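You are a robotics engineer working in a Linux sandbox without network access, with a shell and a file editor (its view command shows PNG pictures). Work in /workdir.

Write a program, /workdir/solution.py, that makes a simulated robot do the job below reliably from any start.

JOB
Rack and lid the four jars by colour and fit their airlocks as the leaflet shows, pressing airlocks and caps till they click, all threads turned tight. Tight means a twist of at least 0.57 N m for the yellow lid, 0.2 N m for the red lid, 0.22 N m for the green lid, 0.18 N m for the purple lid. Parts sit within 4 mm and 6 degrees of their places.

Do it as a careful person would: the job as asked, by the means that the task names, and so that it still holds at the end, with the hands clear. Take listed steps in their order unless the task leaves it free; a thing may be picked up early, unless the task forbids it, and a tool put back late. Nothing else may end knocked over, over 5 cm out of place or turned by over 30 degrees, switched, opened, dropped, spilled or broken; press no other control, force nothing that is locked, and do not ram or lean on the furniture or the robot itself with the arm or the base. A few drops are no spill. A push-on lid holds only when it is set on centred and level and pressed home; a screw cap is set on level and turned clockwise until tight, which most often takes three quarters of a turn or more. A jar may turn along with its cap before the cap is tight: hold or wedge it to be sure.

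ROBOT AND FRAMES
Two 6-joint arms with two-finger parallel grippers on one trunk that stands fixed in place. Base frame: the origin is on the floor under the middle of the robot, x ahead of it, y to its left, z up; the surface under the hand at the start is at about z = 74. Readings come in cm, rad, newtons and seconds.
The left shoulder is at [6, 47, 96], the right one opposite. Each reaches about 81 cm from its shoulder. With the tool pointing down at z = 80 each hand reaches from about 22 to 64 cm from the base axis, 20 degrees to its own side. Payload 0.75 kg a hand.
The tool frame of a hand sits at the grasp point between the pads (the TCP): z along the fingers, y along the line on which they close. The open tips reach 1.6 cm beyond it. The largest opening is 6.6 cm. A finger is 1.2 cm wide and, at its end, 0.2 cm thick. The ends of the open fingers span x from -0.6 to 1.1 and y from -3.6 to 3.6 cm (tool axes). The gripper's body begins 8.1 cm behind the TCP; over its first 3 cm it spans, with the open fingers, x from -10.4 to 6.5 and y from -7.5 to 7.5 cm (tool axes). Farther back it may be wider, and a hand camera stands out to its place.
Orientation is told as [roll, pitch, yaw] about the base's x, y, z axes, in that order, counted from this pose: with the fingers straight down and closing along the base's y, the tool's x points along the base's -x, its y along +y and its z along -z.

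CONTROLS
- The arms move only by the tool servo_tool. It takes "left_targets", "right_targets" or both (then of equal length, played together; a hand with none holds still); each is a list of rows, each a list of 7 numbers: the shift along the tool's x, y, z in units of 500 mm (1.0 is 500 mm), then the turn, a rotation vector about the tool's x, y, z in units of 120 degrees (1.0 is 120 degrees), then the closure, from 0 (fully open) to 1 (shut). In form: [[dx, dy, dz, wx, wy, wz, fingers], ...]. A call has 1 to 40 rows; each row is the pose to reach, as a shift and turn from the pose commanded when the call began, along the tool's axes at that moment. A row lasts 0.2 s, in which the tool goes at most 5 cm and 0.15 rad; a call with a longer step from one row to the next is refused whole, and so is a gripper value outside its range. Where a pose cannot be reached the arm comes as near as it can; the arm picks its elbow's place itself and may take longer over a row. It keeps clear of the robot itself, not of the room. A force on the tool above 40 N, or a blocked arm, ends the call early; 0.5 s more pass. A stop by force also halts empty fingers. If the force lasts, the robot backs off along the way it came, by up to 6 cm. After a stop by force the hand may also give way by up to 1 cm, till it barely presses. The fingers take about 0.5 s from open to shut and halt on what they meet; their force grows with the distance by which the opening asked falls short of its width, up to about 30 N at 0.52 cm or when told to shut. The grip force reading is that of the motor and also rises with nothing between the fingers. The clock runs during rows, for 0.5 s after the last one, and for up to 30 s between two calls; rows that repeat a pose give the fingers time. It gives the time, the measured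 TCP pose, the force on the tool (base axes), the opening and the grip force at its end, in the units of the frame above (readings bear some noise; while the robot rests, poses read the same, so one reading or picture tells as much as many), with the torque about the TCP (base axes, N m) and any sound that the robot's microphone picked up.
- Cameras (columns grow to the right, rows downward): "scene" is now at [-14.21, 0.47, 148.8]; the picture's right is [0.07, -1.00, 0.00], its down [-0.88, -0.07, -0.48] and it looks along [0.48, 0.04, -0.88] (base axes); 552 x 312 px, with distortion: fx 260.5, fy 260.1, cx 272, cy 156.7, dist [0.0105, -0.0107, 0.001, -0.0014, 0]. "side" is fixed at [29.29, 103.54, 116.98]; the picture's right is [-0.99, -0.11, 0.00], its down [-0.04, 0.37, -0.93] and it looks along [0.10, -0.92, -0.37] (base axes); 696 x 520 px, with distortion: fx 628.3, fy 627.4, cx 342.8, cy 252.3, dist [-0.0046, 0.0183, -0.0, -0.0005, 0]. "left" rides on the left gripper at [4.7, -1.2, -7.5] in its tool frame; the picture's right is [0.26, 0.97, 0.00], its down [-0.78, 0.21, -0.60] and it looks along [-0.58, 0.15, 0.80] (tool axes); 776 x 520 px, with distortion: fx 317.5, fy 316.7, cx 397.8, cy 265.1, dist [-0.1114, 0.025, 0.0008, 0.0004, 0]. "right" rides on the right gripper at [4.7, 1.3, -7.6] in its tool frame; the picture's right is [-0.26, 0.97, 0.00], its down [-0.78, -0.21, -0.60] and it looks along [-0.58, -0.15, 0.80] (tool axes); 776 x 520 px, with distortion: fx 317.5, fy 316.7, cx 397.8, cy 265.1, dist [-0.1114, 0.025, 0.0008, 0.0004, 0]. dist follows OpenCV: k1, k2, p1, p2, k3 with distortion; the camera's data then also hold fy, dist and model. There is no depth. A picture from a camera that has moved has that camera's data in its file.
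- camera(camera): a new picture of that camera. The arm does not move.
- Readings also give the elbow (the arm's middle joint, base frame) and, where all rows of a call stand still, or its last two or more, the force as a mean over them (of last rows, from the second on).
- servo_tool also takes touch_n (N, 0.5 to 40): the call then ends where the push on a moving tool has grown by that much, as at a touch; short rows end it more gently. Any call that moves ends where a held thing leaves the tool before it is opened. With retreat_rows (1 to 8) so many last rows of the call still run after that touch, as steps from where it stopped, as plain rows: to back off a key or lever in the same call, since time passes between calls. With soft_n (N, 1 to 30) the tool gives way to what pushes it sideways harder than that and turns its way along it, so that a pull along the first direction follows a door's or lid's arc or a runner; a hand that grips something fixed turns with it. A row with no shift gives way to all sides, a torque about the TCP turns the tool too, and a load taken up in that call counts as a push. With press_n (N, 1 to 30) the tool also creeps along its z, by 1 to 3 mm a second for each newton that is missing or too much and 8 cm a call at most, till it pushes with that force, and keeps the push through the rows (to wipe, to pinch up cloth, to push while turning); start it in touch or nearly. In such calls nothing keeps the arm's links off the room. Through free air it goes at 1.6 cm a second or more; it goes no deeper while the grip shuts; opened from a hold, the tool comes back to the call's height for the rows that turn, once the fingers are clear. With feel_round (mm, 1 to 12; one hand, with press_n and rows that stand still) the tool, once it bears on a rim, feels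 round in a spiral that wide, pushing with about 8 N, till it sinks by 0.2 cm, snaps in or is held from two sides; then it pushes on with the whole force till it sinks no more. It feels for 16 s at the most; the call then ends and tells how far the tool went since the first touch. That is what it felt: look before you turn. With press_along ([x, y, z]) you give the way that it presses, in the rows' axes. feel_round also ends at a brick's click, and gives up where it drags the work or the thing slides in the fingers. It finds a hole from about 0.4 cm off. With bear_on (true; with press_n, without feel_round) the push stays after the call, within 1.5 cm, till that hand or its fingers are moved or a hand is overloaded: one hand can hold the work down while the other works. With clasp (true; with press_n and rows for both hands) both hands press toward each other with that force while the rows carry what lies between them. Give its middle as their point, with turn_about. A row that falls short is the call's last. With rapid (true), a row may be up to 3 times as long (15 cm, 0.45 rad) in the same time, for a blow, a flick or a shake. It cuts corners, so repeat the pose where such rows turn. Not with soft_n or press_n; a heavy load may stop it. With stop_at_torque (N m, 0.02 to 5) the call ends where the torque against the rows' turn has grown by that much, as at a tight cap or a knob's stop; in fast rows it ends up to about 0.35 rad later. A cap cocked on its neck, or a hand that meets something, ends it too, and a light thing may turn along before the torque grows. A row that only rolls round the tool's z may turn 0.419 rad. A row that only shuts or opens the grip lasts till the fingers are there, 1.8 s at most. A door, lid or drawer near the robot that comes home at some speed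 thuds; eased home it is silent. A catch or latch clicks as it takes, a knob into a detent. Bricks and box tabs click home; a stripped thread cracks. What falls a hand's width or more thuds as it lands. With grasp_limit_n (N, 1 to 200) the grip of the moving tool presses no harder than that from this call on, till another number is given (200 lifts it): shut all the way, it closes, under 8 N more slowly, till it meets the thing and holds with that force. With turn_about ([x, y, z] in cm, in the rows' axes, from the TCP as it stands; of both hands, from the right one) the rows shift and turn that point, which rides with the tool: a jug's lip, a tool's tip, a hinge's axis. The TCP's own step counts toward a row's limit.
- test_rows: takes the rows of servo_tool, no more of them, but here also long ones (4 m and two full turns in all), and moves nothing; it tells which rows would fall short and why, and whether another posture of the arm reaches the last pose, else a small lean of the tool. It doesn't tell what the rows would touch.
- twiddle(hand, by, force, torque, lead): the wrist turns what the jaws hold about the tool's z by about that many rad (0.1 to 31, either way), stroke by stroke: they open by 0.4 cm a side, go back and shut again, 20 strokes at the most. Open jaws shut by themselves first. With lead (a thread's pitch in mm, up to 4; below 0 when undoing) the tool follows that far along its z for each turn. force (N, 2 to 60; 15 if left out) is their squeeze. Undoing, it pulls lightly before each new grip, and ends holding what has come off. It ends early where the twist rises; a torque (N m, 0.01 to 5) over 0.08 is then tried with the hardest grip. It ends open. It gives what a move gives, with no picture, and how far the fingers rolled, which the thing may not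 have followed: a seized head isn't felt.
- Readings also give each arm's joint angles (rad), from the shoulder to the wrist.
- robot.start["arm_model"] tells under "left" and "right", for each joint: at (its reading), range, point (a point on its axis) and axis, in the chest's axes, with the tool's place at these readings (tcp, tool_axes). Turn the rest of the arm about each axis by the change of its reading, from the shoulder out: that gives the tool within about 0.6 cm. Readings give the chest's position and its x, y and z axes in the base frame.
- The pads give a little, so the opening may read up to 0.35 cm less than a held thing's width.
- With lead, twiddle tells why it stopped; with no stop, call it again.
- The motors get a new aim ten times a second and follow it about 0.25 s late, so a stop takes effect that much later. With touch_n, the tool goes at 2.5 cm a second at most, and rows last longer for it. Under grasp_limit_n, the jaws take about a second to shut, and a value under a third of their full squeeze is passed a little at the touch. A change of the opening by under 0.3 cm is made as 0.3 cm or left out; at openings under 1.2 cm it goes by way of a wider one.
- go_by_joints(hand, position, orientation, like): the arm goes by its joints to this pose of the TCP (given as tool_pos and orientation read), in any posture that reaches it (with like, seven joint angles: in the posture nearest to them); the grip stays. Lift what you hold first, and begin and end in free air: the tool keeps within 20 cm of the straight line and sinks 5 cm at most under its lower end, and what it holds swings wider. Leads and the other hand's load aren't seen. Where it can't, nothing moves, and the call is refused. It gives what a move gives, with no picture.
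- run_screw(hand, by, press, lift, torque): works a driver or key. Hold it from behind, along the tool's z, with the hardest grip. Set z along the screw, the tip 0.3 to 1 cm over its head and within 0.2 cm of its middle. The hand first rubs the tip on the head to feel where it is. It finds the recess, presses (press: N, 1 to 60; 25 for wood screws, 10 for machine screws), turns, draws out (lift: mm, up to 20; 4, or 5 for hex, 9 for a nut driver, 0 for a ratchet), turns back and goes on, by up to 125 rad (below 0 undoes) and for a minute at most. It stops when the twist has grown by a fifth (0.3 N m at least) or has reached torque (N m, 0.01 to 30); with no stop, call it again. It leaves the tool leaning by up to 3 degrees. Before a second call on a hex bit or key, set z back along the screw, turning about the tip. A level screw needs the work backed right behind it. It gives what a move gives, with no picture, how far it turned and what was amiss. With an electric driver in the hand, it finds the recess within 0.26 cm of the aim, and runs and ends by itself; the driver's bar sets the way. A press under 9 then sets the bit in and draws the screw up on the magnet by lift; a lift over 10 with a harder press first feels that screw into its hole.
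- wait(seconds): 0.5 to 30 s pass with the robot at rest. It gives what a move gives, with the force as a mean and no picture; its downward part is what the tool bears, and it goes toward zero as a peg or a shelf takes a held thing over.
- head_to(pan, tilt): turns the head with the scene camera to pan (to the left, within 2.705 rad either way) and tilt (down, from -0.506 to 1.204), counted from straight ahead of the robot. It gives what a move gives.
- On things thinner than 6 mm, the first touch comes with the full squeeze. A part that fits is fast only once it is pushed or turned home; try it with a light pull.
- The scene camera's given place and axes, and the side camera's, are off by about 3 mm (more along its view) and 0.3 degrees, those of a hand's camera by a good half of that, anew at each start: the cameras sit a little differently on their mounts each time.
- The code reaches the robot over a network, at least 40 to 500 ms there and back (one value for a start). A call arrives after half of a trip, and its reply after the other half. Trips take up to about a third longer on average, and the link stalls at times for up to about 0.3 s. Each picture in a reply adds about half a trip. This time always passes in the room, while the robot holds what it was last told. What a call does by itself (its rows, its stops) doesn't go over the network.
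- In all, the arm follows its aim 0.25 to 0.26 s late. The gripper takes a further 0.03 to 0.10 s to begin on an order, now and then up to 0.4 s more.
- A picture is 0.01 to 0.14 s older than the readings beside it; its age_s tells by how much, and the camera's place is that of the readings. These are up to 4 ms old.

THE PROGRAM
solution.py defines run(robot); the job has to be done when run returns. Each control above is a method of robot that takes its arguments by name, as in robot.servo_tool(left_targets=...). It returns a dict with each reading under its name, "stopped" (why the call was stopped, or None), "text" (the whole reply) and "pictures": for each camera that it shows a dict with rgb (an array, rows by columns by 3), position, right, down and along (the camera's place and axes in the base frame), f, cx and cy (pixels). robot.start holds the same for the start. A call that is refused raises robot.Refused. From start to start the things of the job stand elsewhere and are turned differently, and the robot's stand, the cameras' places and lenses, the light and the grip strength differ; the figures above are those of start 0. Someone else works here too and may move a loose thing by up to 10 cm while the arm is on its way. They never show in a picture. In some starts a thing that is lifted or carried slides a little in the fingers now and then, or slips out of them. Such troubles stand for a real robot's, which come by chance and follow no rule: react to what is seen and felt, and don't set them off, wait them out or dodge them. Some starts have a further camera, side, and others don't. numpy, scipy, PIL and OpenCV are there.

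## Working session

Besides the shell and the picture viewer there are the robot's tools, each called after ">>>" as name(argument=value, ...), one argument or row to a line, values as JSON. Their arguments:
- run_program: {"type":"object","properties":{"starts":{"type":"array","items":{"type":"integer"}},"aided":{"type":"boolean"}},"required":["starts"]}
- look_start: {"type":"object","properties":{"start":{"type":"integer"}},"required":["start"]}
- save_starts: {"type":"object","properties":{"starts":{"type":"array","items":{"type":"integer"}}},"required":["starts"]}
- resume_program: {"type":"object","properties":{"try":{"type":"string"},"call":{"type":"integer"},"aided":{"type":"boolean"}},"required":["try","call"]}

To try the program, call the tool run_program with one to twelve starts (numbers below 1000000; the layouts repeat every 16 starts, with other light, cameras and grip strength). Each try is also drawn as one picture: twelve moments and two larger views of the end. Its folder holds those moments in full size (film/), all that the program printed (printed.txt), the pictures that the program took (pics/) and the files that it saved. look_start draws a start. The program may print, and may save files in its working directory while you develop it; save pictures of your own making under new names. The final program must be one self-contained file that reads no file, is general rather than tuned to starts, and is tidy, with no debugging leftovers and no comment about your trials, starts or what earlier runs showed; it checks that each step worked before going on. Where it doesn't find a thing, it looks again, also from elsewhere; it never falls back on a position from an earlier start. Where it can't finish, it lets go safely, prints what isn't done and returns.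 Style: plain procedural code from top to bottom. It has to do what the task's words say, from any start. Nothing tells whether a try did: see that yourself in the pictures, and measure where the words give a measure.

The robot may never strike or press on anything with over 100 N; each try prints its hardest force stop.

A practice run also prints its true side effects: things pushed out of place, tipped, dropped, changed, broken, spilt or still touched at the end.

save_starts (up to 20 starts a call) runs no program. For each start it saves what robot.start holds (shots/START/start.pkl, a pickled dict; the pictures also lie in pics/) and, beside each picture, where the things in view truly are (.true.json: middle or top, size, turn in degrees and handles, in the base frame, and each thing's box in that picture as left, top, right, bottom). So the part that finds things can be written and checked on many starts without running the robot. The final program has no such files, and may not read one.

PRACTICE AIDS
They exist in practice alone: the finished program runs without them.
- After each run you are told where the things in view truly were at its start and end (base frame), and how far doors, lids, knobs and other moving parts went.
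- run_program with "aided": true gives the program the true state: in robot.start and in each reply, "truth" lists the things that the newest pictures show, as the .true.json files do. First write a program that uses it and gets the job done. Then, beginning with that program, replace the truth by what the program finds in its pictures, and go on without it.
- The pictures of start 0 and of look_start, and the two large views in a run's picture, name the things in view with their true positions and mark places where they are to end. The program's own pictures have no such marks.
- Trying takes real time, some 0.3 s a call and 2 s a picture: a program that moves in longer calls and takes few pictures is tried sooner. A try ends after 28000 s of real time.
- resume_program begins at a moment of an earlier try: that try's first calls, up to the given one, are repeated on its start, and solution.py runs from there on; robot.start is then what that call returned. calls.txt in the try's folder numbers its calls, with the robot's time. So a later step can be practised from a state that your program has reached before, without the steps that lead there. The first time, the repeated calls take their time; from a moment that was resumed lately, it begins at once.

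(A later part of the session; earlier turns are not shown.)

```bash
cd /workdir && cat src/a_basics.py src/b_shapes.py
```

```text
"""Racks four jars by colour, screws their lids on and fits airlocks, floats and dust caps.

Lengths are in cm, angles in rad. A pose is a 4 x 4 matrix in the base frame.
"""
import cv2
import numpy as np

UP = np.array([0.0, 0.0, 1.0])
DEG = np.pi / 180
HANDS = ("left", "right")
OTHER = {"left": "right", "right": "left"}
COLOURS = ("yellow", "red", "green", "purple")
TABLE_Z = 74.0


# ---------------------------------------------------------------- geometry

def unit(v):
    v = np.asarray(v, float)
    return v / (np.linalg.norm(v, axis=-1, keepdims=True) + 1e-12)


def norm(v):
    return np.linalg.norm(v, axis=-1)


def turn(vector):
    return cv2.Rodrigues(np.asarray(vector, float))[0]


def turn_vector(rotation):
    sine = np.array([rotation[2, 1] - rotation[1, 2], rotation[0, 2] - rotation[2, 0],
                     rotation[1, 0] - rotation[0, 1]]) / 2
    cosine = (np.trace(rotation) - 1) / 2
    if cosine < -0.99:
        return cv2.Rodrigues(np.ascontiguousarray(rotation))[0].ravel()
    return unit(sine) * np.arctan2(norm(sine), cosine)


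def angle_between(a, b):
    return np.arctan2(norm(np.cross(a, b)), np.dot(a, b))


def turn_onto(a, b):
    """The shortest rotation that takes direction a to direction b."""
    axis = np.cross(a, b)
    if norm(axis) < 1e-6:
        axis = np.cross(a, [0.6, 0.8, 0.01])
    return turn(unit(axis) * angle_between(a, b))


def pose(position, rotation=None):
    result = np.eye(4)
    result[:3, 3] = position
    if rotation is not None:
        result[:3, :3] = rotation
    return result


def inverse(frame):
    return pose(-frame[:3, :3].T @ frame[:3, 3], frame[:3, :3].T)


def to_outer(frame, points):
    return np.asarray(points) @ frame[:3, :3].T + frame[:3, 3]


def to_inner(frame, points):
    return (np.asarray(points) - frame[:3, 3]) @ frame[:3, :3]


def shifted(frame, shift):
    return pose(frame[:3, 3] + shift, frame[:3, :3])


def nudged(frame, step):
    """The frame after a shift step[:3] and a turn step[3:] about its own origin."""
    return pose(frame[:3, 3] + step[:3], turn(step[3:]) @ frame[:3, :3])


def step_between(a, b):
    return np.r_[b[:3, 3] - a[:3, 3], turn_vector(b[:3, :3] @ a[:3, :3].T)]


def turned_about(frame, point, vector):
    rotation = turn(vector)
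    return pose(point + rotation @ (frame[:3, 3] - point), rotation @ frame[:3, :3])


def ramp(value, low, high):
    return np.clip((value - low) / (high - low), 0, 1)


# ---------------------------------------------------------------- the arms' kinematics

TOOL_DOWN = np.diag([-1.0, 1.0, -1.0])
SHOULDER = {"left": np.array([6.0, 47.0, 96.0]), "right": np.array([6.0, -47.0, 96.0])}
JOINT_SIGN = {"left": np.array([-1, 1, 1, -1, 1, -1]), "right": np.ones(6)}
JOINT_AXIS = (2, 1, 1, 2, 1, 2)
LINKS = np.array([[0, 0, 0], [5.95, 0, 30], [0, 0, 20], [0, 0, 10], [0, 0, 10.48], [0, 0, 9.5]])
JOINT_LOW = np.array([-3.054, -1.815, 0.035, -3.054, -1.833, -3.054])
JOINT_HIGH = np.array([3.054, 1.222, 3.107, 3.054, 2.199, 3.054])


def arm_chain(hand, angles):
    """The tool's pose, and a point on and the direction of each joint's axis."""
    point, rotation, points, axes = SHOULDER[hand], np.eye(3), [], []
    for angle, axis, link in zip(angles, JOINT_AXIS, LINKS):
        points.append(point)
        axes.append(rotation[:, axis])
        rotation = rotation @ turn(np.eye(3)[axis] * angle)
        point = point + rotation @ link
    return pose(point, rotation), np.array(points), np.array(axes)


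def tool_at(hand, angles):
    return arm_chain(hand, angles)[0]


def jacobian(hand, angles):
    tool, points, axes = arm_chain(hand, angles)
    return np.r_[np.cross(axes, tool[:3, 3] - points).T, axes.T]


def angles_for(hand, tools):
    """Joint angles (elbow up, wrist bent down) for one or many tool poses; nan where out of reach."""
    upper, fore, bend = np.hypot(5.95, 30), 30.0, np.arctan2(5.95, 30)
    wrist = tools[..., :3, 3] - 19.98 * tools[..., :3, 2] - SHOULDER[hand]
    cosine = (norm(wrist) ** 2 - upper ** 2 - fore ** 2) / (2 * upper * fore)
    elbow = np.arccos(np.where(abs(cosine) <= 1, cosine, np.nan))
    waist = np.arctan2(wrist[..., 1], wrist[..., 0])
    lift = (np.arctan2(norm(wrist[..., :2]), wrist[..., 2])
            - np.arctan2(fore * np.sin(elbow), upper + fore * cosine))
    pitch = lift + elbow
    out = np.stack([np.cos(waist), np.sin(waist), 0 * waist], -1)
    forearm = np.stack([out * np.cos(pitch)[..., None] - UP * np.sin(pitch)[..., None], np.cross(UP, out),
                        out * np.sin(pitch)[..., None] + UP * np.cos(pitch)[..., None]], -2)
    m = forearm @ tools[..., :3, :3]
    return np.stack([waist, lift - bend, elbow + bend, np.arctan2(m[..., 1, 2], m[..., 0, 2]),
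                     np.arccos(np.clip(m[..., 2, 2], -1, 1)), np.arctan2(m[..., 2, 1], -m[..., 2, 0])], -1)


def read_pose(reading, hand):
    roll, pitch, yaw = reading[hand + "_orientation"]
    rotation = turn([0, 0, yaw]) @ turn([0, pitch, 0]) @ turn([roll, 0, 0]) @ TOOL_DOWN
    return pose(reading[hand + "_tool_pos"], rotation)


def read_angles(reading, hand):
    return np.array(reading[hand + "_joint angles"])[[0, 1, 3, 4, 5, 6]] * JOINT_SIGN[hand]


# ---------------------------------------------------------------- what the things look like
# A shape has its origin in its middle and its z along its axis. An edge point is a row of
# position, tangent, the normals of the two faces that meet there, the direction out of the
# marked region, the cue when it is an outline, the cue when both faces show, and its own number.

CUES = ("none", "own", "crease", "darker", "brighter", "line", "pale line", "greyer", "hole", "pale", "glossy",
        "any") + COLOURS
CUE = {name: number for number, name in enumerate(CUES)}
SOCKET_X = dict(zip(COLOURS, (-13.5, -4.5, 4.5, 13.5)))
SOCKET_Y = 0.6


def edge_rows(points, tangents, face_a, face_b, outward, outline, inner):
    columns = np.broadcast_arrays(points, tangents, face_a, face_b, outward)
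    return np.hstack([*columns, np.tile([CUE[outline], CUE[inner]], (len(points), 1))])


def ring(radius, z, face_a, face_b, outward, outline, inner, count=36, x=0.0, y=0.0):
    """A circular edge; faces and outward are given as (radial, axial)."""
    angle = np.arange(count) * 2 * np.pi / count
    radial = np.c_[np.cos(angle), np.sin(angle), 0 * angle]
    a, b, out = (radial * v[0] + UP * v[1] for v in (face_a, face_b, outward))
    return edge_rows(radial * radius + [x, y, z], np.cross(UP, radial), a, b, out, outline, inner)


def straight(start, end, face_a, face_b, outward, outline, inner, spacing):
    count = max(2, int(norm(end - start) / spacing))
    points = start + np.outer((np.arange(count) + 1) / (count + 1), end - start)
    return edge_rows(points, unit(end - start), face_a, face_b, outward, outline, inner)


def rectangle_sides(middle, half_x, half_y):
    for out in np.array([[1.0, 0, 0], [0, 1, 0], [-1, 0, 0], [0, -1, 0]]):
        centre, along = middle + out * [half_x, half_y, 0], np.cross(UP, out) * [half_x, half_y, 0]
        yield centre - along, centre + along, out


def wooden_top(middle, half_x, half_y):
    return [straight(a, b, UP, out, out - UP, "darker", "brighter", 1.2)
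            for a, b, out in rectangle_sides(np.array(middle), half_x, half_y)]


def drum_edges(radius, low, high):
    return [ring(radius, high - 0.05, (0, 1), (1, 0), (1, -1), "own", "crease"),
            ring(radius, low, (0, -1), (1, 0), (1, 1), "own", "none")]


def rack_edges():
    edges = wooden_top([0, 0, 1.8], 18, 5)
    for colour, x in SOCKET_X.items():
        edges.append(ring(2.95, 1.8, (0, 1), (0, 1), (1, 0), "none", "darker", 24, x, SOCKET_Y))
        edges += [straight(a, b, UP, UP, out, "none", colour, 0.7)
                  for a, b, out in rectangle_sides(np.array([x, -3.82, 1.82]), 2.6, 0.87)]
    return edges


def shape(edges, flanks=(), drums=(), boxes=()):
    """flanks: (radius, z, radius, z, cue); drums: (radius, low, high); boxes: (middle, half sizes)."""
    rows = np.vstack([np.c_[edge, np.full(len(edge), number)] for number, edge in enumerate(edges)])
    radius = max([drum[0] for drum in drums] + [norm(box[1][:2]) for box in boxes])
    half = max([drum[2] for drum in drums] + [box[1][2] for box in boxes[:1]])
    return {"edges": rows, "flanks": flanks, "drums": drums, "boxes": boxes, "radius": radius, "half": half}


BAND = [ring(2.81, 1.88, (1, 0), (1, 0), (0, 1), "none", "own", 48),
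        ring(2.81, -0.3, (1, 0), (1, 0), (0, -1), "none", "own", 48)]
LID_HEIGHT = 5.2
SHAPES = {
    "rack": shape(rack_edges(), boxes=[([0, 0, 0], [18, 5, 1.8])]),
    "board": shape(wooden_top([0, 0, 0.5], 11.7, 12.9), boxes=[([0, 0, 0], [11.7, 12.9, 0.5])]),
    "holder": shape(wooden_top([0, 0, 0.5], 11.7, 12.9)
                    + [ring(0.5, 3.5, (0, 1), (0, 1), (1, 0), "none", "darker", 8, x, 8.5)
                       for x in (-8.7, -2.9, 2.9, 8.7)],
                    boxes=[([0, 0, 0], [11.7, 12.9, 0.5]), ([0, 8.5, 2], [11.05, 1.7, 1.5])]),
    "jar": shape(BAND + [ring(2.08, 5.48, (0, 0), (0, 0), (1, 0), "none", "line")],
                 flanks=[(2.81, -0.2, 2.81, 1.8, "own")], drums=[(2.8, -5.5, 3.4), (2.3, 3.4, 5.5)]),
    "lidded jar": shape(BAND + drum_edges(2.585, 4.25, 5.85), drums=[(2.8, -5.5, 3.4), (2.6, 4.25, 5.85)],
                        flanks=[(2.81, -0.2, 2.81, 1.8, "own"), (2.58, 4.35, 2.58, 5.75, "own")]),
    "lid": shape(drum_edges(2.585, -0.95, 0.65)
                 + [ring(1.04, 0.95, (0, 1), (1, 0), (1, 0), "hole", "none", 24),
                    ring(1.04, 0.7, (0, 1), (1, 0), (1, -1), "none", "hole", 24)],
                 flanks=[(2.58, -0.85, 2.58, 0.55, "own")], drums=[(2.6, -0.95, 0.65), (1.0, 0.65, 0.95)]),
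    "airlock": shape([ring(1.58, 1.7, (1, 0), (1, 0), (0, 1), "none", "line", 48),
                      ring(1.58, 4.5, (0, 1), (1, 0), (1, -1), "greyer", "none"),
                      ring(1.51, 4.55, (0, 1), (0, 1), (1, 0), "none", "pale line"),
                      ring(0.35, -4.5, (0, -1), (1, 0), (1, 1), "greyer", "none", 12)],
                     flanks=[(1.53, -0.6, 1.53, 4.3, "greyer"), (0.85, -1.9, 1.6, -0.85, "greyer"),
                             (0.35, -4.4, 0.47, -2.0, "greyer")],
                     drums=[(1.6, -0.9, 4.5), (1.0, -1.8, -0.9), (0.4, -4.5, -1.8)]),
    "float": shape([ring(1.06, 1.65, (0, 1), (1, 0), (1, -1), "glossy", "glossy"),
                    ring(1.06, -1.7, (0, -1), (1, 0), (1, 1), "own", "none")],
                   flanks=[(1.05, -1.6, 1.05, 1.6, "own")], drums=[(1.1, -1.7, 1.7)]),
    "cap": shape([ring(1.88, 0.56, (0, 1), (1, 0), (1, -1), "pale", "any", 54),
                  ring(1.85, -0.6, (0, -1), (1, 0), (1, 1), "any", "any")],
                 flanks=[(1.87, -0.62, 1.87, 0.5, "any")], drums=[(1.9, -0.6, 0.6)]),
}
COLOUR_MIDDLE = {"jar": 0.8, "lidded jar": LID_HEIGHT, "lid": 0.0, "airlock": 1.1, "float": 0.0, "cap": 0.0}
SURE_MATCH = {"rack": 0.5, "board": 0.4, "holder": 0.4,
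              "jar": 0.52, "lid": 0.62, "airlock": 0.5, "float": 0.65, "cap": 0.7}
FIRST_MATCH = {**SURE_MATCH, "cap": 0.88, "lidded jar": 0.55}

# One finger as two convex pieces: x, distance outward from its tip's inner face, z.
FINGER = (np.array([[0.85, 0, 1.9], [-0.2, 0, 1.8], [0.85, 0.25, 1.9], [-2.1, 0.65, -5.2], [2.0, 0.5, -3.6],
                    [2.0, 2.3, -3.6], [-2.1, 3.0, -5.2]]),
          np.array([[2.0, 0.5, -3.6], [2.0, 2.3, -3.6], [2.65, 0.65, -4.7], [2.65, 3.0, -4.7], [2.6, 3.2, -5.6],
                    [1.9, 3.4, -7.3], [1.9, 0.75, -7.3], [-2.1, 0.65, -5.2], [-2.1, 0.75, -7.3]]))
```

```bash
cd /workdir && cat src/c_vision.py src/d_world.py
```

```text
# ---------------------------------------------------------------- pictures

def make_view(picture):
    """The picture with its lens and with its camera's frame as the robot tells it."""
    left, _, right = np.linalg.svd(np.array([picture["right"], picture["down"], picture["along"]]).T)
    rgb = cv2.GaussianBlur(np.asarray(picture["rgb"], np.float32), (0, 0), 0.7)
    lens = (picture["f"], picture.get("fy", picture["f"]), picture["cx"] - 0.5, picture["cy"] - 0.5,
            *picture.get("dist", np.zeros(5))[:4])
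    return {"rgb": rgb, "lens": lens, "frame": pose(picture["position"], left @ right),
            "hidden": np.zeros(rgb.shape[:2], np.uint8)}


def project(view, points):
    """Pixels of points; points behind the camera fall far outside the picture."""
    fx, fy, cx, cy, k1, k2, p1, p2 = view["lens"]
    inner = to_inner(view["frame"], points)
    depth = np.maximum(inner[..., 2], 0.25 * norm(inner[..., :2]) + 1e-6)
    x, y = inner[..., 0] / depth, inner[..., 1] / depth
    r2 = x * x + y * y
    gain = 1 + k1 * r2 + k2 * r2 * r2
    return np.stack([fx * (x * gain + 2 * p1 * x * y + p2 * (r2 + 2 * x * x)) + cx,
                     fy * (y * gain + 2 * p2 * x * y + p1 * (r2 + 2 * y * y)) + cy], -1)


def sight_lines(view, pixels):
    fx, fy, cx, cy = view["lens"][:4]
    flat = cv2.undistortPoints(np.asarray(pixels, float).reshape(-1, 1, 2),
                               np.array([[fx, 0, cx], [0, fy, cy], [0, 0, 1]]), np.array(view["lens"][4:]))
    lines = unit(np.c_[flat.reshape(-1, 2), np.ones(len(flat))]) @ view["frame"][:3, :3].T
    return lines.reshape(np.shape(pixels)[:-1] + (3,))


def point_at_height(view, pixels, z):
    lines, eye = sight_lines(view, pixels), view["frame"][:3, 3]
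    return eye + lines * ((z - eye[2]) / np.minimum(lines[..., 2:], -1e-3))


def in_sight(view, pixels, border=3):
    height, width = view["hidden"].shape
    x, y = np.rint(np.clip(pixels, -1, 9999)).astype(int).T
    inside = (x >= border) & (x < width - border) & (y >= border) & (y < height - border)
    return (inside & (view["hidden"][np.clip(y, 0, height - 1), np.clip(x, 0, width - 1)] == 0)).T


def sample(image, pixels):
    flat = np.asarray(pixels, np.float32).reshape(len(pixels), -1, 2)
    values = cv2.remap(image, flat[..., 0], flat[..., 1], cv2.INTER_LINEAR, borderMode=cv2.BORDER_REPLICATE)
    return values.reshape(np.shape(pixels)[:-1] + image.shape[2:])


def hide_fingers(view, tool, opening):
    blend = np.linspace(0, 1, 5)[:, None, None, None]
    for side in (-1, 1):
        for piece in FINGER:
            corners = (piece + [0, opening / 2, 0]) * [1, side, 1]
            points = (corners[:, None] * blend + corners[None] * (1 - blend)).reshape(-1, 3)
            pixels = np.clip(project(view, to_outer(tool, points)), -3000, 3000)
            cv2.fillConvexPoly(view["hidden"], cv2.convexHull(pixels.astype(np.int32)), 1)
    near = cv2.dilate(view["hidden"], np.ones((25, 25), np.uint8)) > 0
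    core = cv2.erode(view["hidden"], np.ones((13, 13), np.uint8)) > 0
    black = (view["rgb"].max(2) < 75) & (np.ptp(view["rgb"], axis=2) < 28)
    view["hidden"] = cv2.dilate((core | (near & black)).astype(np.uint8), np.ones((7, 7), np.uint8))


def chroma(rgb):
    logs = np.log(rgb + 8)
    return logs[..., 0] - logs[..., 1], logs[..., 2] - logs[..., 1]


def warmth_of(rgb):
    return np.subtract(*chroma(rgb))


def likeness(rgb, colour):
    """How well pixels match a part's colour, from 0 to 1."""
    red, blue = chroma(rgb)
    if colour == "yellow":
        return ramp(-red - blue, 0.28, 0.44) * ramp(red, -0.05, 0.03)
    if colour == "red":
        return ramp(red + blue, 0.1, 0.3) * ramp(-blue, -0.15, -0.05) * ramp(red, 0.2, 0.35)
    if colour == "green":
        return ramp(-red, 0.03, 0.15) * ramp(-blue, 0.08, 0.2)
    if colour == "purple":
        return ramp(red, 0.03, 0.13) * ramp(blue, 0.05, 0.2)
    if colour == "blue":
        return ramp(blue - red, 0.15, 0.35) * ramp(-red, 0.0, 0.1) * ramp(blue, -0.02, 0.06)
    grey = ramp(-np.hypot(red - 0.03, blue + 0.05), -0.3, -0.16)
    return grey * (ramp(rgb[..., 1], 60, 110) if colour == "white" else ramp(rgb[..., 1], 45, 70))


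# ---------------------------------------------------------------- matching shapes to edges

def outline_of(kind, frame, eye):
    """The edge points that face the eye: position, tangent, outward direction, cue, edge number."""
    rows, eye = SHAPES[kind]["edges"], to_inner(frame, eye)
    toward = unit(eye - rows[:, :3])
    a, b = ((rows[:, i:i + 3] * toward).sum(1) + (norm(rows[:, i:i + 3]) == 0) for i in (6, 9))
    is_outline = (np.maximum(a, b) > 0.03) & (np.minimum(a, b) < 0.03)
    cue = np.where(is_outline, rows[:, 15], np.where(np.minimum(a, b) > 0.15, rows[:, 16], 0))
    outward = np.where(is_outline[:, None], rows[:, 6:9] + rows[:, 9:12], rows[:, 12:15])
    found = [np.c_[rows[:, :6], outward, cue, rows[:, 17]][cue > 0]]
    for number, (r0, z0, r1, z1, flank_cue) in enumerate(SHAPES[kind]["flanks"]):
        cosine = (r0 + (r1 - r0) * (eye[2] - z0) / (z1 - z0)) / (norm(eye[:2]) + 1e-9)
        if abs(cosine) < 0.8:
            for side in (-1, 1):
                angle = np.arctan2(eye[1], eye[0]) + side * np.arccos(cosine)
                radial = np.array([np.cos(angle), np.sin(angle), 0])
                line = straight(radial * r0 + UP * z0, radial * r1 + UP * z1, UP, UP, radial, flank_cue, "none", 0.33)
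                found.append(np.c_[line[:, :6], line[:, 12:16], np.full(len(line), 100 + number)])
    found, rotation = np.vstack(found), frame[:3, :3].T
    return np.c_[to_outer(frame, found[:, :3]), found[:, 3:6] @ rotation, found[:, 6:9] @ rotation, found[:, 9:]]


def slab_span(start, way, low, high):
    way = np.where(abs(way) < 1e-9, 1e-9, way)
    a, b = (low - start) / way, (high - start) / way
    return np.minimum(a, b), np.maximum(a, b)


def blocks_sight(solid, frame, points, eye, grow):
    """Which of the points the thing hides from the eye."""
    start = to_inner(frame, points)
    way = to_inner(frame, eye) - start
    blocked = np.zeros(len(points), bool)
    for middle, half in solid["boxes"]:
        enter, leave = slab_span(start - middle, way, -np.array(half) - grow, np.array(half) + grow)
        blocked |= np.maximum(enter.max(1), 0) < np.minimum(leave.min(1), 1)
    for radius, low, high in solid["drums"]:
        enter, leave = slab_span(start[:, 2], way[:, 2], low - grow, high + grow)
        length2 = (way[:, :2] ** 2).sum(1) + 1e-9
        nearest = -(start[:, :2] * way[:, :2]).sum(1) / length2
        room = (radius + grow) ** 2 - ((start[:, :2] + nearest[:, None] * way[:, :2]) ** 2).sum(1)
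        half = np.sqrt(np.maximum(room, 0) / length2)
        blocked |= np.maximum(np.maximum(enter, nearest - half), 0) < np.minimum(np.minimum(leave, nearest + half), 1)
    return blocked


def visible_edges(view, thing, scene):
    """The thing's edge points that this picture can show, with their pixels and pixel gradients."""
    eye = view["frame"][:3, 3]
    rows = outline_of(thing["kind"], thing["pose"], eye)
    whole = max(len(rows), 1)
    rows = rows[in_sight(view, project(view, rows[:, :3]))]
    line = thing["pose"][:3, 3] - eye
    reach = np.hypot(SHAPES[thing["kind"]]["radius"], SHAPES[thing["kind"]]["half"])
    for other in scene:
        offset = other["pose"][:3, 3] - eye
        apart = norm(offset - line * np.clip(offset @ line / (line @ line), 0, 1))
        other_reach = np.hypot(SHAPES[other["kind"]]["radius"], SHAPES[other["kind"]]["half"])
        if len(rows) and other["name"] != thing["name"] and apart < reach + other_reach:
            lifted = rows[:, :3] + 0.5 * unit(eye - rows[:, :3])
            grow = -0.2 if SHAPES[other["kind"]]["boxes"] else 0.1
            rows = rows[~blocks_sight(SHAPES[other["kind"]], other["pose"], lifted, eye, grow)]
    if len(rows) and thing["kind"] in ("airlock", "holder", "jar"):
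        lifted = rows[:, :3] + 0.8 * unit(eye - rows[:, :3])
        rows = rows[~blocks_sight(SHAPES[thing["kind"]], thing["pose"], lifted, eye, -0.1)]
    pixels = project(view, rows[:, :3])
    slopes = (project(view, rows[:, None, :3] + 0.01 * np.eye(3)) - pixels[:, None]) / 0.01
    tangent, outward = (np.einsum("nk,nkp->np", rows[:, i:i + 3], slopes) for i in (3, 6))
    normal = unit(tangent[:, ::-1] * [1, -1])
    normal *= np.where((normal * outward).sum(1) < 0, -1, 1)[:, None]
    return {"points": rows[:, :3], "pixels": pixels, "normal": normal, "cue": rows[:, 9].astype(int),
            "number": rows[:, 10].astype(int), "slope": np.einsum("nkp,np->nk", slopes, normal),
            "share": len(rows) / whole}


def cue_response(cue, colour, profile):
    """Along each profile: a strength that peaks on an edge, and how much that edge is of the sought sort."""
    inside, middle, outside = profile[:, :-6], profile[:, 3:-3], profile[:, 6:]
    if cue in ("line", "pale line"):
        weights = [-1 / 3] * 3 if cue == "line" else [0, 0, 1]
        a, m, b = inside @ weights, middle @ weights, outside @ weights
        return 2 * m - a - b, ramp((m - np.maximum(a, b)) / (abs(a + b) / 2 + 10), 0.03, 0.15)
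    strength = norm(profile[:, 4:-2] - profile[:, 2:-4])
    inside, outside = profile[:, 1:-5], profile[:, 5:-1]
    sharp = ramp(strength / (middle.mean(-1) + 25), 0.03, 0.16)
    lighter = np.log((inside.mean(-1) + 8) / (outside.mean(-1) + 8))
    if cue == "darker":
        fitting = ramp(-lighter, 0.02, 0.2)
    elif cue == "brighter":
        fitting = ramp(lighter, 0.02, 0.2)
    elif cue == "greyer":
        own, around = (np.hypot(*chroma(side)) for side in (profile[:, :-6], profile[:, 6:]))
        fitting = np.maximum(ramp(around - own, 0.02, 0.11), 0.9 * ramp(-np.maximum(own, around), -0.4, -0.3))
        fitting = fitting * ramp(inside[..., 1], 30, 50)
    elif cue == "pale":
        fitting = ramp(warmth_of(outside) - warmth_of(inside), 0.03, 0.16) * ramp(inside[..., 1], 40, 60)
        fitting = np.maximum(fitting, likeness(inside, "white"))
    elif cue == "hole":
        fitting = ramp(-lighter, 0.1, 0.4) * likeness(outside, colour)
    elif cue == "any":
        fitting = 1.0
    elif cue == "glossy":
        fitting = 0.75 + 0.25 * np.maximum(likeness(inside, colour), likeness(outside, colour))
    elif cue == "crease":
        fitting = likeness(inside, colour) * likeness(outside, colour) * ramp(abs(lighter), 0.04, 0.2)
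    else:
        colour = colour if cue == "own" else cue
        fitting = likeness(inside, colour) * (1 - 0.85 * likeness(profile[:, 6:], colour))
        if colour == "blue":
            own, around = warmth_of(profile[:, :-6]), warmth_of(profile[:, 6:])
            fitting = np.maximum(fitting, ramp(around - own, 0.08, 0.25) * ramp(-own, -0.45, -0.25) * (lighter < 0.25))
    return strength, sharp * fitting


def search_edges(view, edges, colour, reach):
    """Adds to each edge point its likeliest matches along the normal: offsets in pixels, and scores."""
    steps = np.arange(-reach - 4, reach + 5)
    normal = edges["normal"]
    spots = edges["pixels"][:, None] + steps[:, None] * normal[:, None]
    along = (normal[:, ::-1] * [1, -1])[:, None]
    profile = sum(sample(view["rgb"], spots + k * along) for k in (-1, 0, 1)) / 3
    strength = np.zeros((len(normal), 2 * reach + 3))
    score = np.zeros_like(strength)
    for cue in np.unique(edges["cue"]):
        rows = edges["cue"] == cue
        strength[rows], score[rows] = cue_response(CUES[cue], colour, profile[rows])
    before, here, after = strength[:, :-2], strength[:, 1:-1], strength[:, 2:]
    score = score[:, 1:-1] * (here > before) * (here >= after) * in_sight(view, spots[:, 4:-4], 2)
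    offset = steps[4:-4] + np.clip(0.5 * (after - before) / np.maximum(2 * here - before - after, 1e-6), -0.5, 0.5)
    best = np.argsort(0.002 * abs(offset) * (score > 0) - score, axis=1)[:, :3]
    edges["offset"] = np.take_along_axis(offset, best, 1)
    edges["score"] = np.take_along_axis(score, best, 1)
    return edges


def pose_slopes(edges, pivot):
    """Pixels that each edge point moves along its normal for a shift, and a turn about the pivot."""
    return np.c_[edges["slope"], np.cross(edges["points"] - pivot, edges["slope"])]


def agreement(offset, score, moved, width):
    return score * np.exp(-0.5 * ((offset - moved[..., None]) / width) ** 2)


def match_of(edges):
    """From 0 to 1: how well the edge points lie on their matches."""
    width = np.hypot(1.5, 0.04 * norm(edges["slope"]))[:, None]
    return agreement(edges["offset"], edges["score"], np.zeros(len(width)), width).max(1).mean()


def solve_edges(slopes, offset, score, information, mean, width, noise):
    """The step that best lays the edge points on their matches, given a Gaussian belief about it.

    Matches are weighed softly within a width that shrinks. Also returns the points' weights.
    """
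    step = np.zeros(len(mean))
    for width in np.geomspace(width, np.maximum(0.4 * width, 0.9), 5):
        pull = agreement(offset, score, slopes @ step, np.reshape(width, (-1, 1)))
        total = pull.sum(1)
        aim = (pull * offset).sum(1) / (total + 1e-9)
        weight = total / (total + 0.25) / (noise ** 2 + (width - 0.9) ** 2)
        step = np.linalg.solve(information + slopes.T @ (slopes * weight[:, None]),
                               information @ mean + slopes.T @ (weight * aim))
    return step, weight


# ---------------------------------------------------------------- the belief about arms and things
# One Kalman filter holds the errors of both arms, those of the cameras, and each thing's pose
# relative to what carries it. A twist is a small motion: velocity at the origin, then turn.

OFFSETS, BASE, FLEX, PLAY, MOUNT = slice(0, 6), slice(6, 12), slice(12, 18), slice(18, 24), slice(24, 30)
ARM_SPREAD = np.r_[0.02, 0.015, 0.015, 0.06, 0.045, 0.05, [0.6] * 3, [0.004] * 3,
                   1e-5, 0.002, 0.004, 0.006, 0.015, 1e-5, [0.03] * 3, [0.002] * 3, [0.2, 0.2, 0.3], [0.004] * 3]
HEAD_SPREAD = np.r_[[0.4] * 3, [0.006] * 3]
SLOTS = {"left": slice(0, 30), "right": slice(30, 60), "scene": slice(60, 66)}
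STATE_SIZE = 66 + 6 * 23
LINK_WEIGHTS = np.array([0.0, 9.0, 6.0, 4.0, 0.0, 9.0])

ROBOT = {}
ARM = {}
THINGS = {}
BELIEF = {}


def spread(sideways, vertical, tilt, spin=1e-3):
    return np.array([sideways, sideways, vertical, tilt, tilt, spin])


def begin(robot):
    start = robot.start
    ROBOT.update(robot=robot, reading=start, heard="")
    THINGS.clear()
    BELIEF.update(errors=np.zeros(66), cov=np.diag(np.r_[ARM_SPREAD, ARM_SPREAD, HEAD_SPREAD,
                                                         np.ones(STATE_SIZE - 66)] ** 2))
    for hand in HANDS:
        ARM[hand] = {"mount": inverse(read_pose(start, hand)) @ make_view(start["pictures"][hand])["frame"],
                     "command": read_pose(start, hand), "doubt": 10.0, "closure": 0.0, "push": 0.0, "bound": False}
    take_reading(start)


def take_reading(reading):
    ROBOT["reading"] = reading
    for hand in HANDS:
        ARM[hand].update(angles=read_angles(reading, hand), opening=reading[hand + "_grip_width"])
        match_angles(hand, read_pose(reading, hand))
    refresh()


def match_angles(hand, told):
    """Trims the joint angles, which are read coarsely, to the tool pose, which is read finely."""
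    slopes = jacobian(hand, ARM[hand]["angles"]) * np.c_[[1, 1, 1, 20, 20, 20]]
    miss = step_between(tool_at(hand, ARM[hand]["angles"]), told) * [1, 1, 1, 20, 20, 20]
    ARM[hand]["angles"] = ARM[hand]["angles"] + np.linalg.solve(slopes.T @ slopes + np.eye(6), slopes.T @ miss)


def gravity_load(hand, angles):
    tool, points, axes = arm_chain(hand, angles)
    middles = (points + np.vstack([points[1:], points[5]])) / 2
    return np.array([axes[j] @ np.cross(UP, LINK_WEIGHTS[j:] @ (middles[j:] - points[j])) for j in range(6)]) / 100


def base_error(hand):
    error = BELIEF["errors"][SLOTS[hand]][BASE]
    return shifted(turned_about(np.eye(4), SHOULDER[hand], error[3:]), error[:3])


def joint_error(hand, angles):
    errors = BELIEF["errors"][SLOTS[hand]]
    return errors[OFFSETS] + errors[FLEX] * gravity_load(hand, angles)


def true_angles(hand):
    return ARM[hand]["angles"] + joint_error(hand, ARM[hand]["angles"])


def carrier_pose(name):
    if name is None:
        return np.eye(4)
    return ARM[name]["tool"] if name in HANDS else carrier_pose(THINGS[name]["on"]) @ THINGS[name]["local"]


def refresh():
    for hand in HANDS:
        ARM[hand]["tool"] = nudged(base_error(hand) @ tool_at(hand, true_angles(hand)),
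                                   BELIEF["errors"][SLOTS[hand]][PLAY])
    for thing in THINGS.values():
        thing["pose"] = carrier_pose(thing["name"])


def forget(slots, deviations):
    cov = BELIEF["cov"]
    cov[slots, :] = 0
    cov[:, slots] = 0
    cov[slots, slots] = np.diag(np.square(deviations))


def loosen(thing, deviations):
    BELIEF["cov"][thing["slots"], thing["slots"]] += np.diag(np.square(deviations))


def set_thing(thing, frame, deviations, on=None):
    """Believes anew where a thing is, and what carries it."""
    thing.update(on=on, local=inverse(carrier_pose(on)) @ frame, known=True)
    forget(thing["slots"], deviations)
    refresh()


def add_thing(name, kind, colour):
    first = 66 + 6 * len(THINGS)
    THINGS[name] = {"name": name, "kind": kind, "colour": colour, "slots": slice(first, first + 6), "on": None,
                    "local": np.eye(4), "pose": np.eye(4), "known": False, "match": 0.0, "share": 0.0,
                    "way_up": 0.0, "fitted": False, "tight": False}
    return THINGS[name]


def known_things():
    return [thing for thing in THINGS.values() if thing["known"]]


def hand_holding(thing):
    return thing["on"] if thing["on"] in HANDS + (None,) else hand_holding(THINGS[thing["on"]])


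def step_twists(axes, pivot):
    return np.block([[axes, np.cross(pivot, axes.T).T], [np.zeros((3, 3)), axes]])


def carrier_twists(name):
    """How a hand or thing moves for a change of each number in the state."""
    if name is None:
        return np.zeros((6, STATE_SIZE))
    if name not in HANDS:
        thing = THINGS[name]
        twists = carrier_twists(thing["on"])
        twists[:, thing["slots"]] = step_twists(carrier_pose(thing["on"])[:3, :3], thing["pose"][:3, 3])
        return twists
    twists = np.zeros((6, STATE_SIZE))
    _, points, axes = arm_chain(name, true_angles(name))
    own = twists[:, SLOTS[name]]
    own[:, OFFSETS] = np.r_[np.cross(points, axes).T, axes.T]
    own[:, FLEX] = own[:, OFFSETS] * gravity_load(name, ARM[name]["angles"])
    own[:, BASE] = step_twists(np.eye(3), SHOULDER[name])
    own[:, PLAY] = step_twists(np.eye(3), ARM[name]["tool"][:3, 3])
    return twists


def place_camera(view):
    """Puts the view's camera where the belief has it, and returns its twists."""
    camera = view["camera"]
    errors = BELIEF["errors"][SLOTS[camera]]
    if camera == "scene":
        view["frame"] = nudged(view["told"], errors)
        twists = np.zeros((6, STATE_SIZE))
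        twists[:, SLOTS[camera]] = step_twists(np.eye(3), view["frame"][:3, 3])
    else:
        view["frame"] = ARM[camera]["tool"] @ nudged(ARM[camera]["mount"], errors[MOUNT])
        twists = carrier_twists(camera)
        twists[:, SLOTS[camera]][:, MOUNT] = step_twists(ARM[camera]["tool"][:3, :3], view["frame"][:3, 3])
    return twists


def apply_step(step):
    BELIEF["errors"] += step[:66]
    for thing in known_things():
        thing["local"] = nudged(thing["local"], step[thing["slots"]])
    refresh()


def matched_edges(view, thing, reach):
    edges = visible_edges(view, thing, known_things())
    return search_edges(view, edges, thing["colour"], reach) if len(edges["pixels"]) >= 6 else None


def correct_belief(view, things):
    """Fits the whole belief to the edges of these things; in the end only those count that match."""
    root = np.linalg.cholesky(BELIEF["cov"] + 1e-12 * np.eye(STATE_SIZE))
    total = np.zeros(STATE_SIZE)
    for share in (1, 0.5, 0.25, 0):
        own = place_camera(view)
        rows = [(np.zeros((1, STATE_SIZE)), np.zeros((1, 3)), np.zeros((1, 3)), np.ones(1), np.ones(1))]
        for thing in things:
            edges = visible_edges(view, thing, known_things())
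            if len(edges["pixels"]) >= 6:
                slopes = pose_slopes(edges, 0) @ ((carrier_twists(thing["name"]) - own) @ root)
                reach = max(3, int(share * np.clip(2.5 * norm(slopes).mean(), 7, 26)))
                search_edges(view, edges, thing["colour"], reach)
                if share or match_of(edges) > 0.7 * SURE_MATCH[thing["kind"]]:
                    rows.append((slopes, edges["offset"], edges["score"], np.full(len(slopes), reach / 2),
                                 np.hypot(1.2, 0.06 * norm(edges["slope"]))))
        slopes, offset, score, width, noise = (np.concatenate(column) for column in zip(*rows))
        step, weight = solve_edges(slopes, offset, score, np.eye(STATE_SIZE), -total, width, noise)
        total += step
        apply_step(root @ step)
    cov = root @ np.linalg.solve(np.eye(STATE_SIZE) + slopes.T @ (slopes * weight[:, None]), root.T)
    BELIEF["cov"] = (cov + cov.T) / 2
    place_camera(view)


def colour_marks():
    marks = [([x + side, -3.8, 1.8], colour) for colour, x in SOCKET_X.items() for side in (-1.6, 1.6)]
    return to_outer(THINGS["rack"]["pose"], [mark[0] for mark in marks]), np.array([mark[1] for mark in marks])


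def align_roughly(view):
    """Finds a hand camera that may be many degrees off, by laying the known patches of colour on the picture."""
    twists = place_camera(view)
    points, colours = colour_marks()
    maps = {colour: (likeness(view["rgb"], colour) * (view["hidden"] == 0)).astype(np.float32)
            for colour in set(colours)}
    root = np.linalg.cholesky(twists @ BELIEF["cov"] @ twists.T)
    mean, cov, random = np.zeros(6), np.eye(6), np.random.default_rng(0)
    for blur in (9, 6, 4, 4):
        tries = random.multivariate_normal(mean, cov, 2500)
        moves = (tries @ root.T)[:, None]
        pixels = project(view, points - moves[..., :3] - np.cross(moves[..., 3:], points))
        seen = np.zeros(pixels.shape[:2])
        for colour, colour_map in maps.items():
            blurred = cv2.GaussianBlur(colour_map, (0, 0), blur)
            seen[:, colours == colour] = sample(blurred, pixels[:, colours == colour])
        worth = np.where(in_sight(view, pixels), np.log(0.05 + seen), -1.0).sum(1) - 0.25 * (tries ** 2).sum(1)
        best = tries[np.argsort(-worth)[:50]]
        mean, cov = best.mean(0), 1.2 * np.cov(best.T)
    apply_step(BELIEF["cov"] @ twists.T @ np.linalg.solve(root.T, mean))
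    place_camera(view)


def take_view(camera):
    view = make_view(ROBOT["robot"].camera(camera=camera)["pictures"][camera])
    view.update(camera=camera, told=view["frame"])
    if camera in HANDS:
        match_angles(camera, view["told"] @ inverse(ARM[camera]["mount"]))
        play = slice(SLOTS[camera].start + PLAY.start, SLOTS[camera].start + PLAY.stop)
        forget(play, ARM_SPREAD[PLAY])
        BELIEF["errors"][play] = 0
        refresh()
    place_camera(view)
    if camera in HANDS:
        hide_fingers(view, ARM[camera]["tool"], ARM[camera]["opening"])
    return view
```

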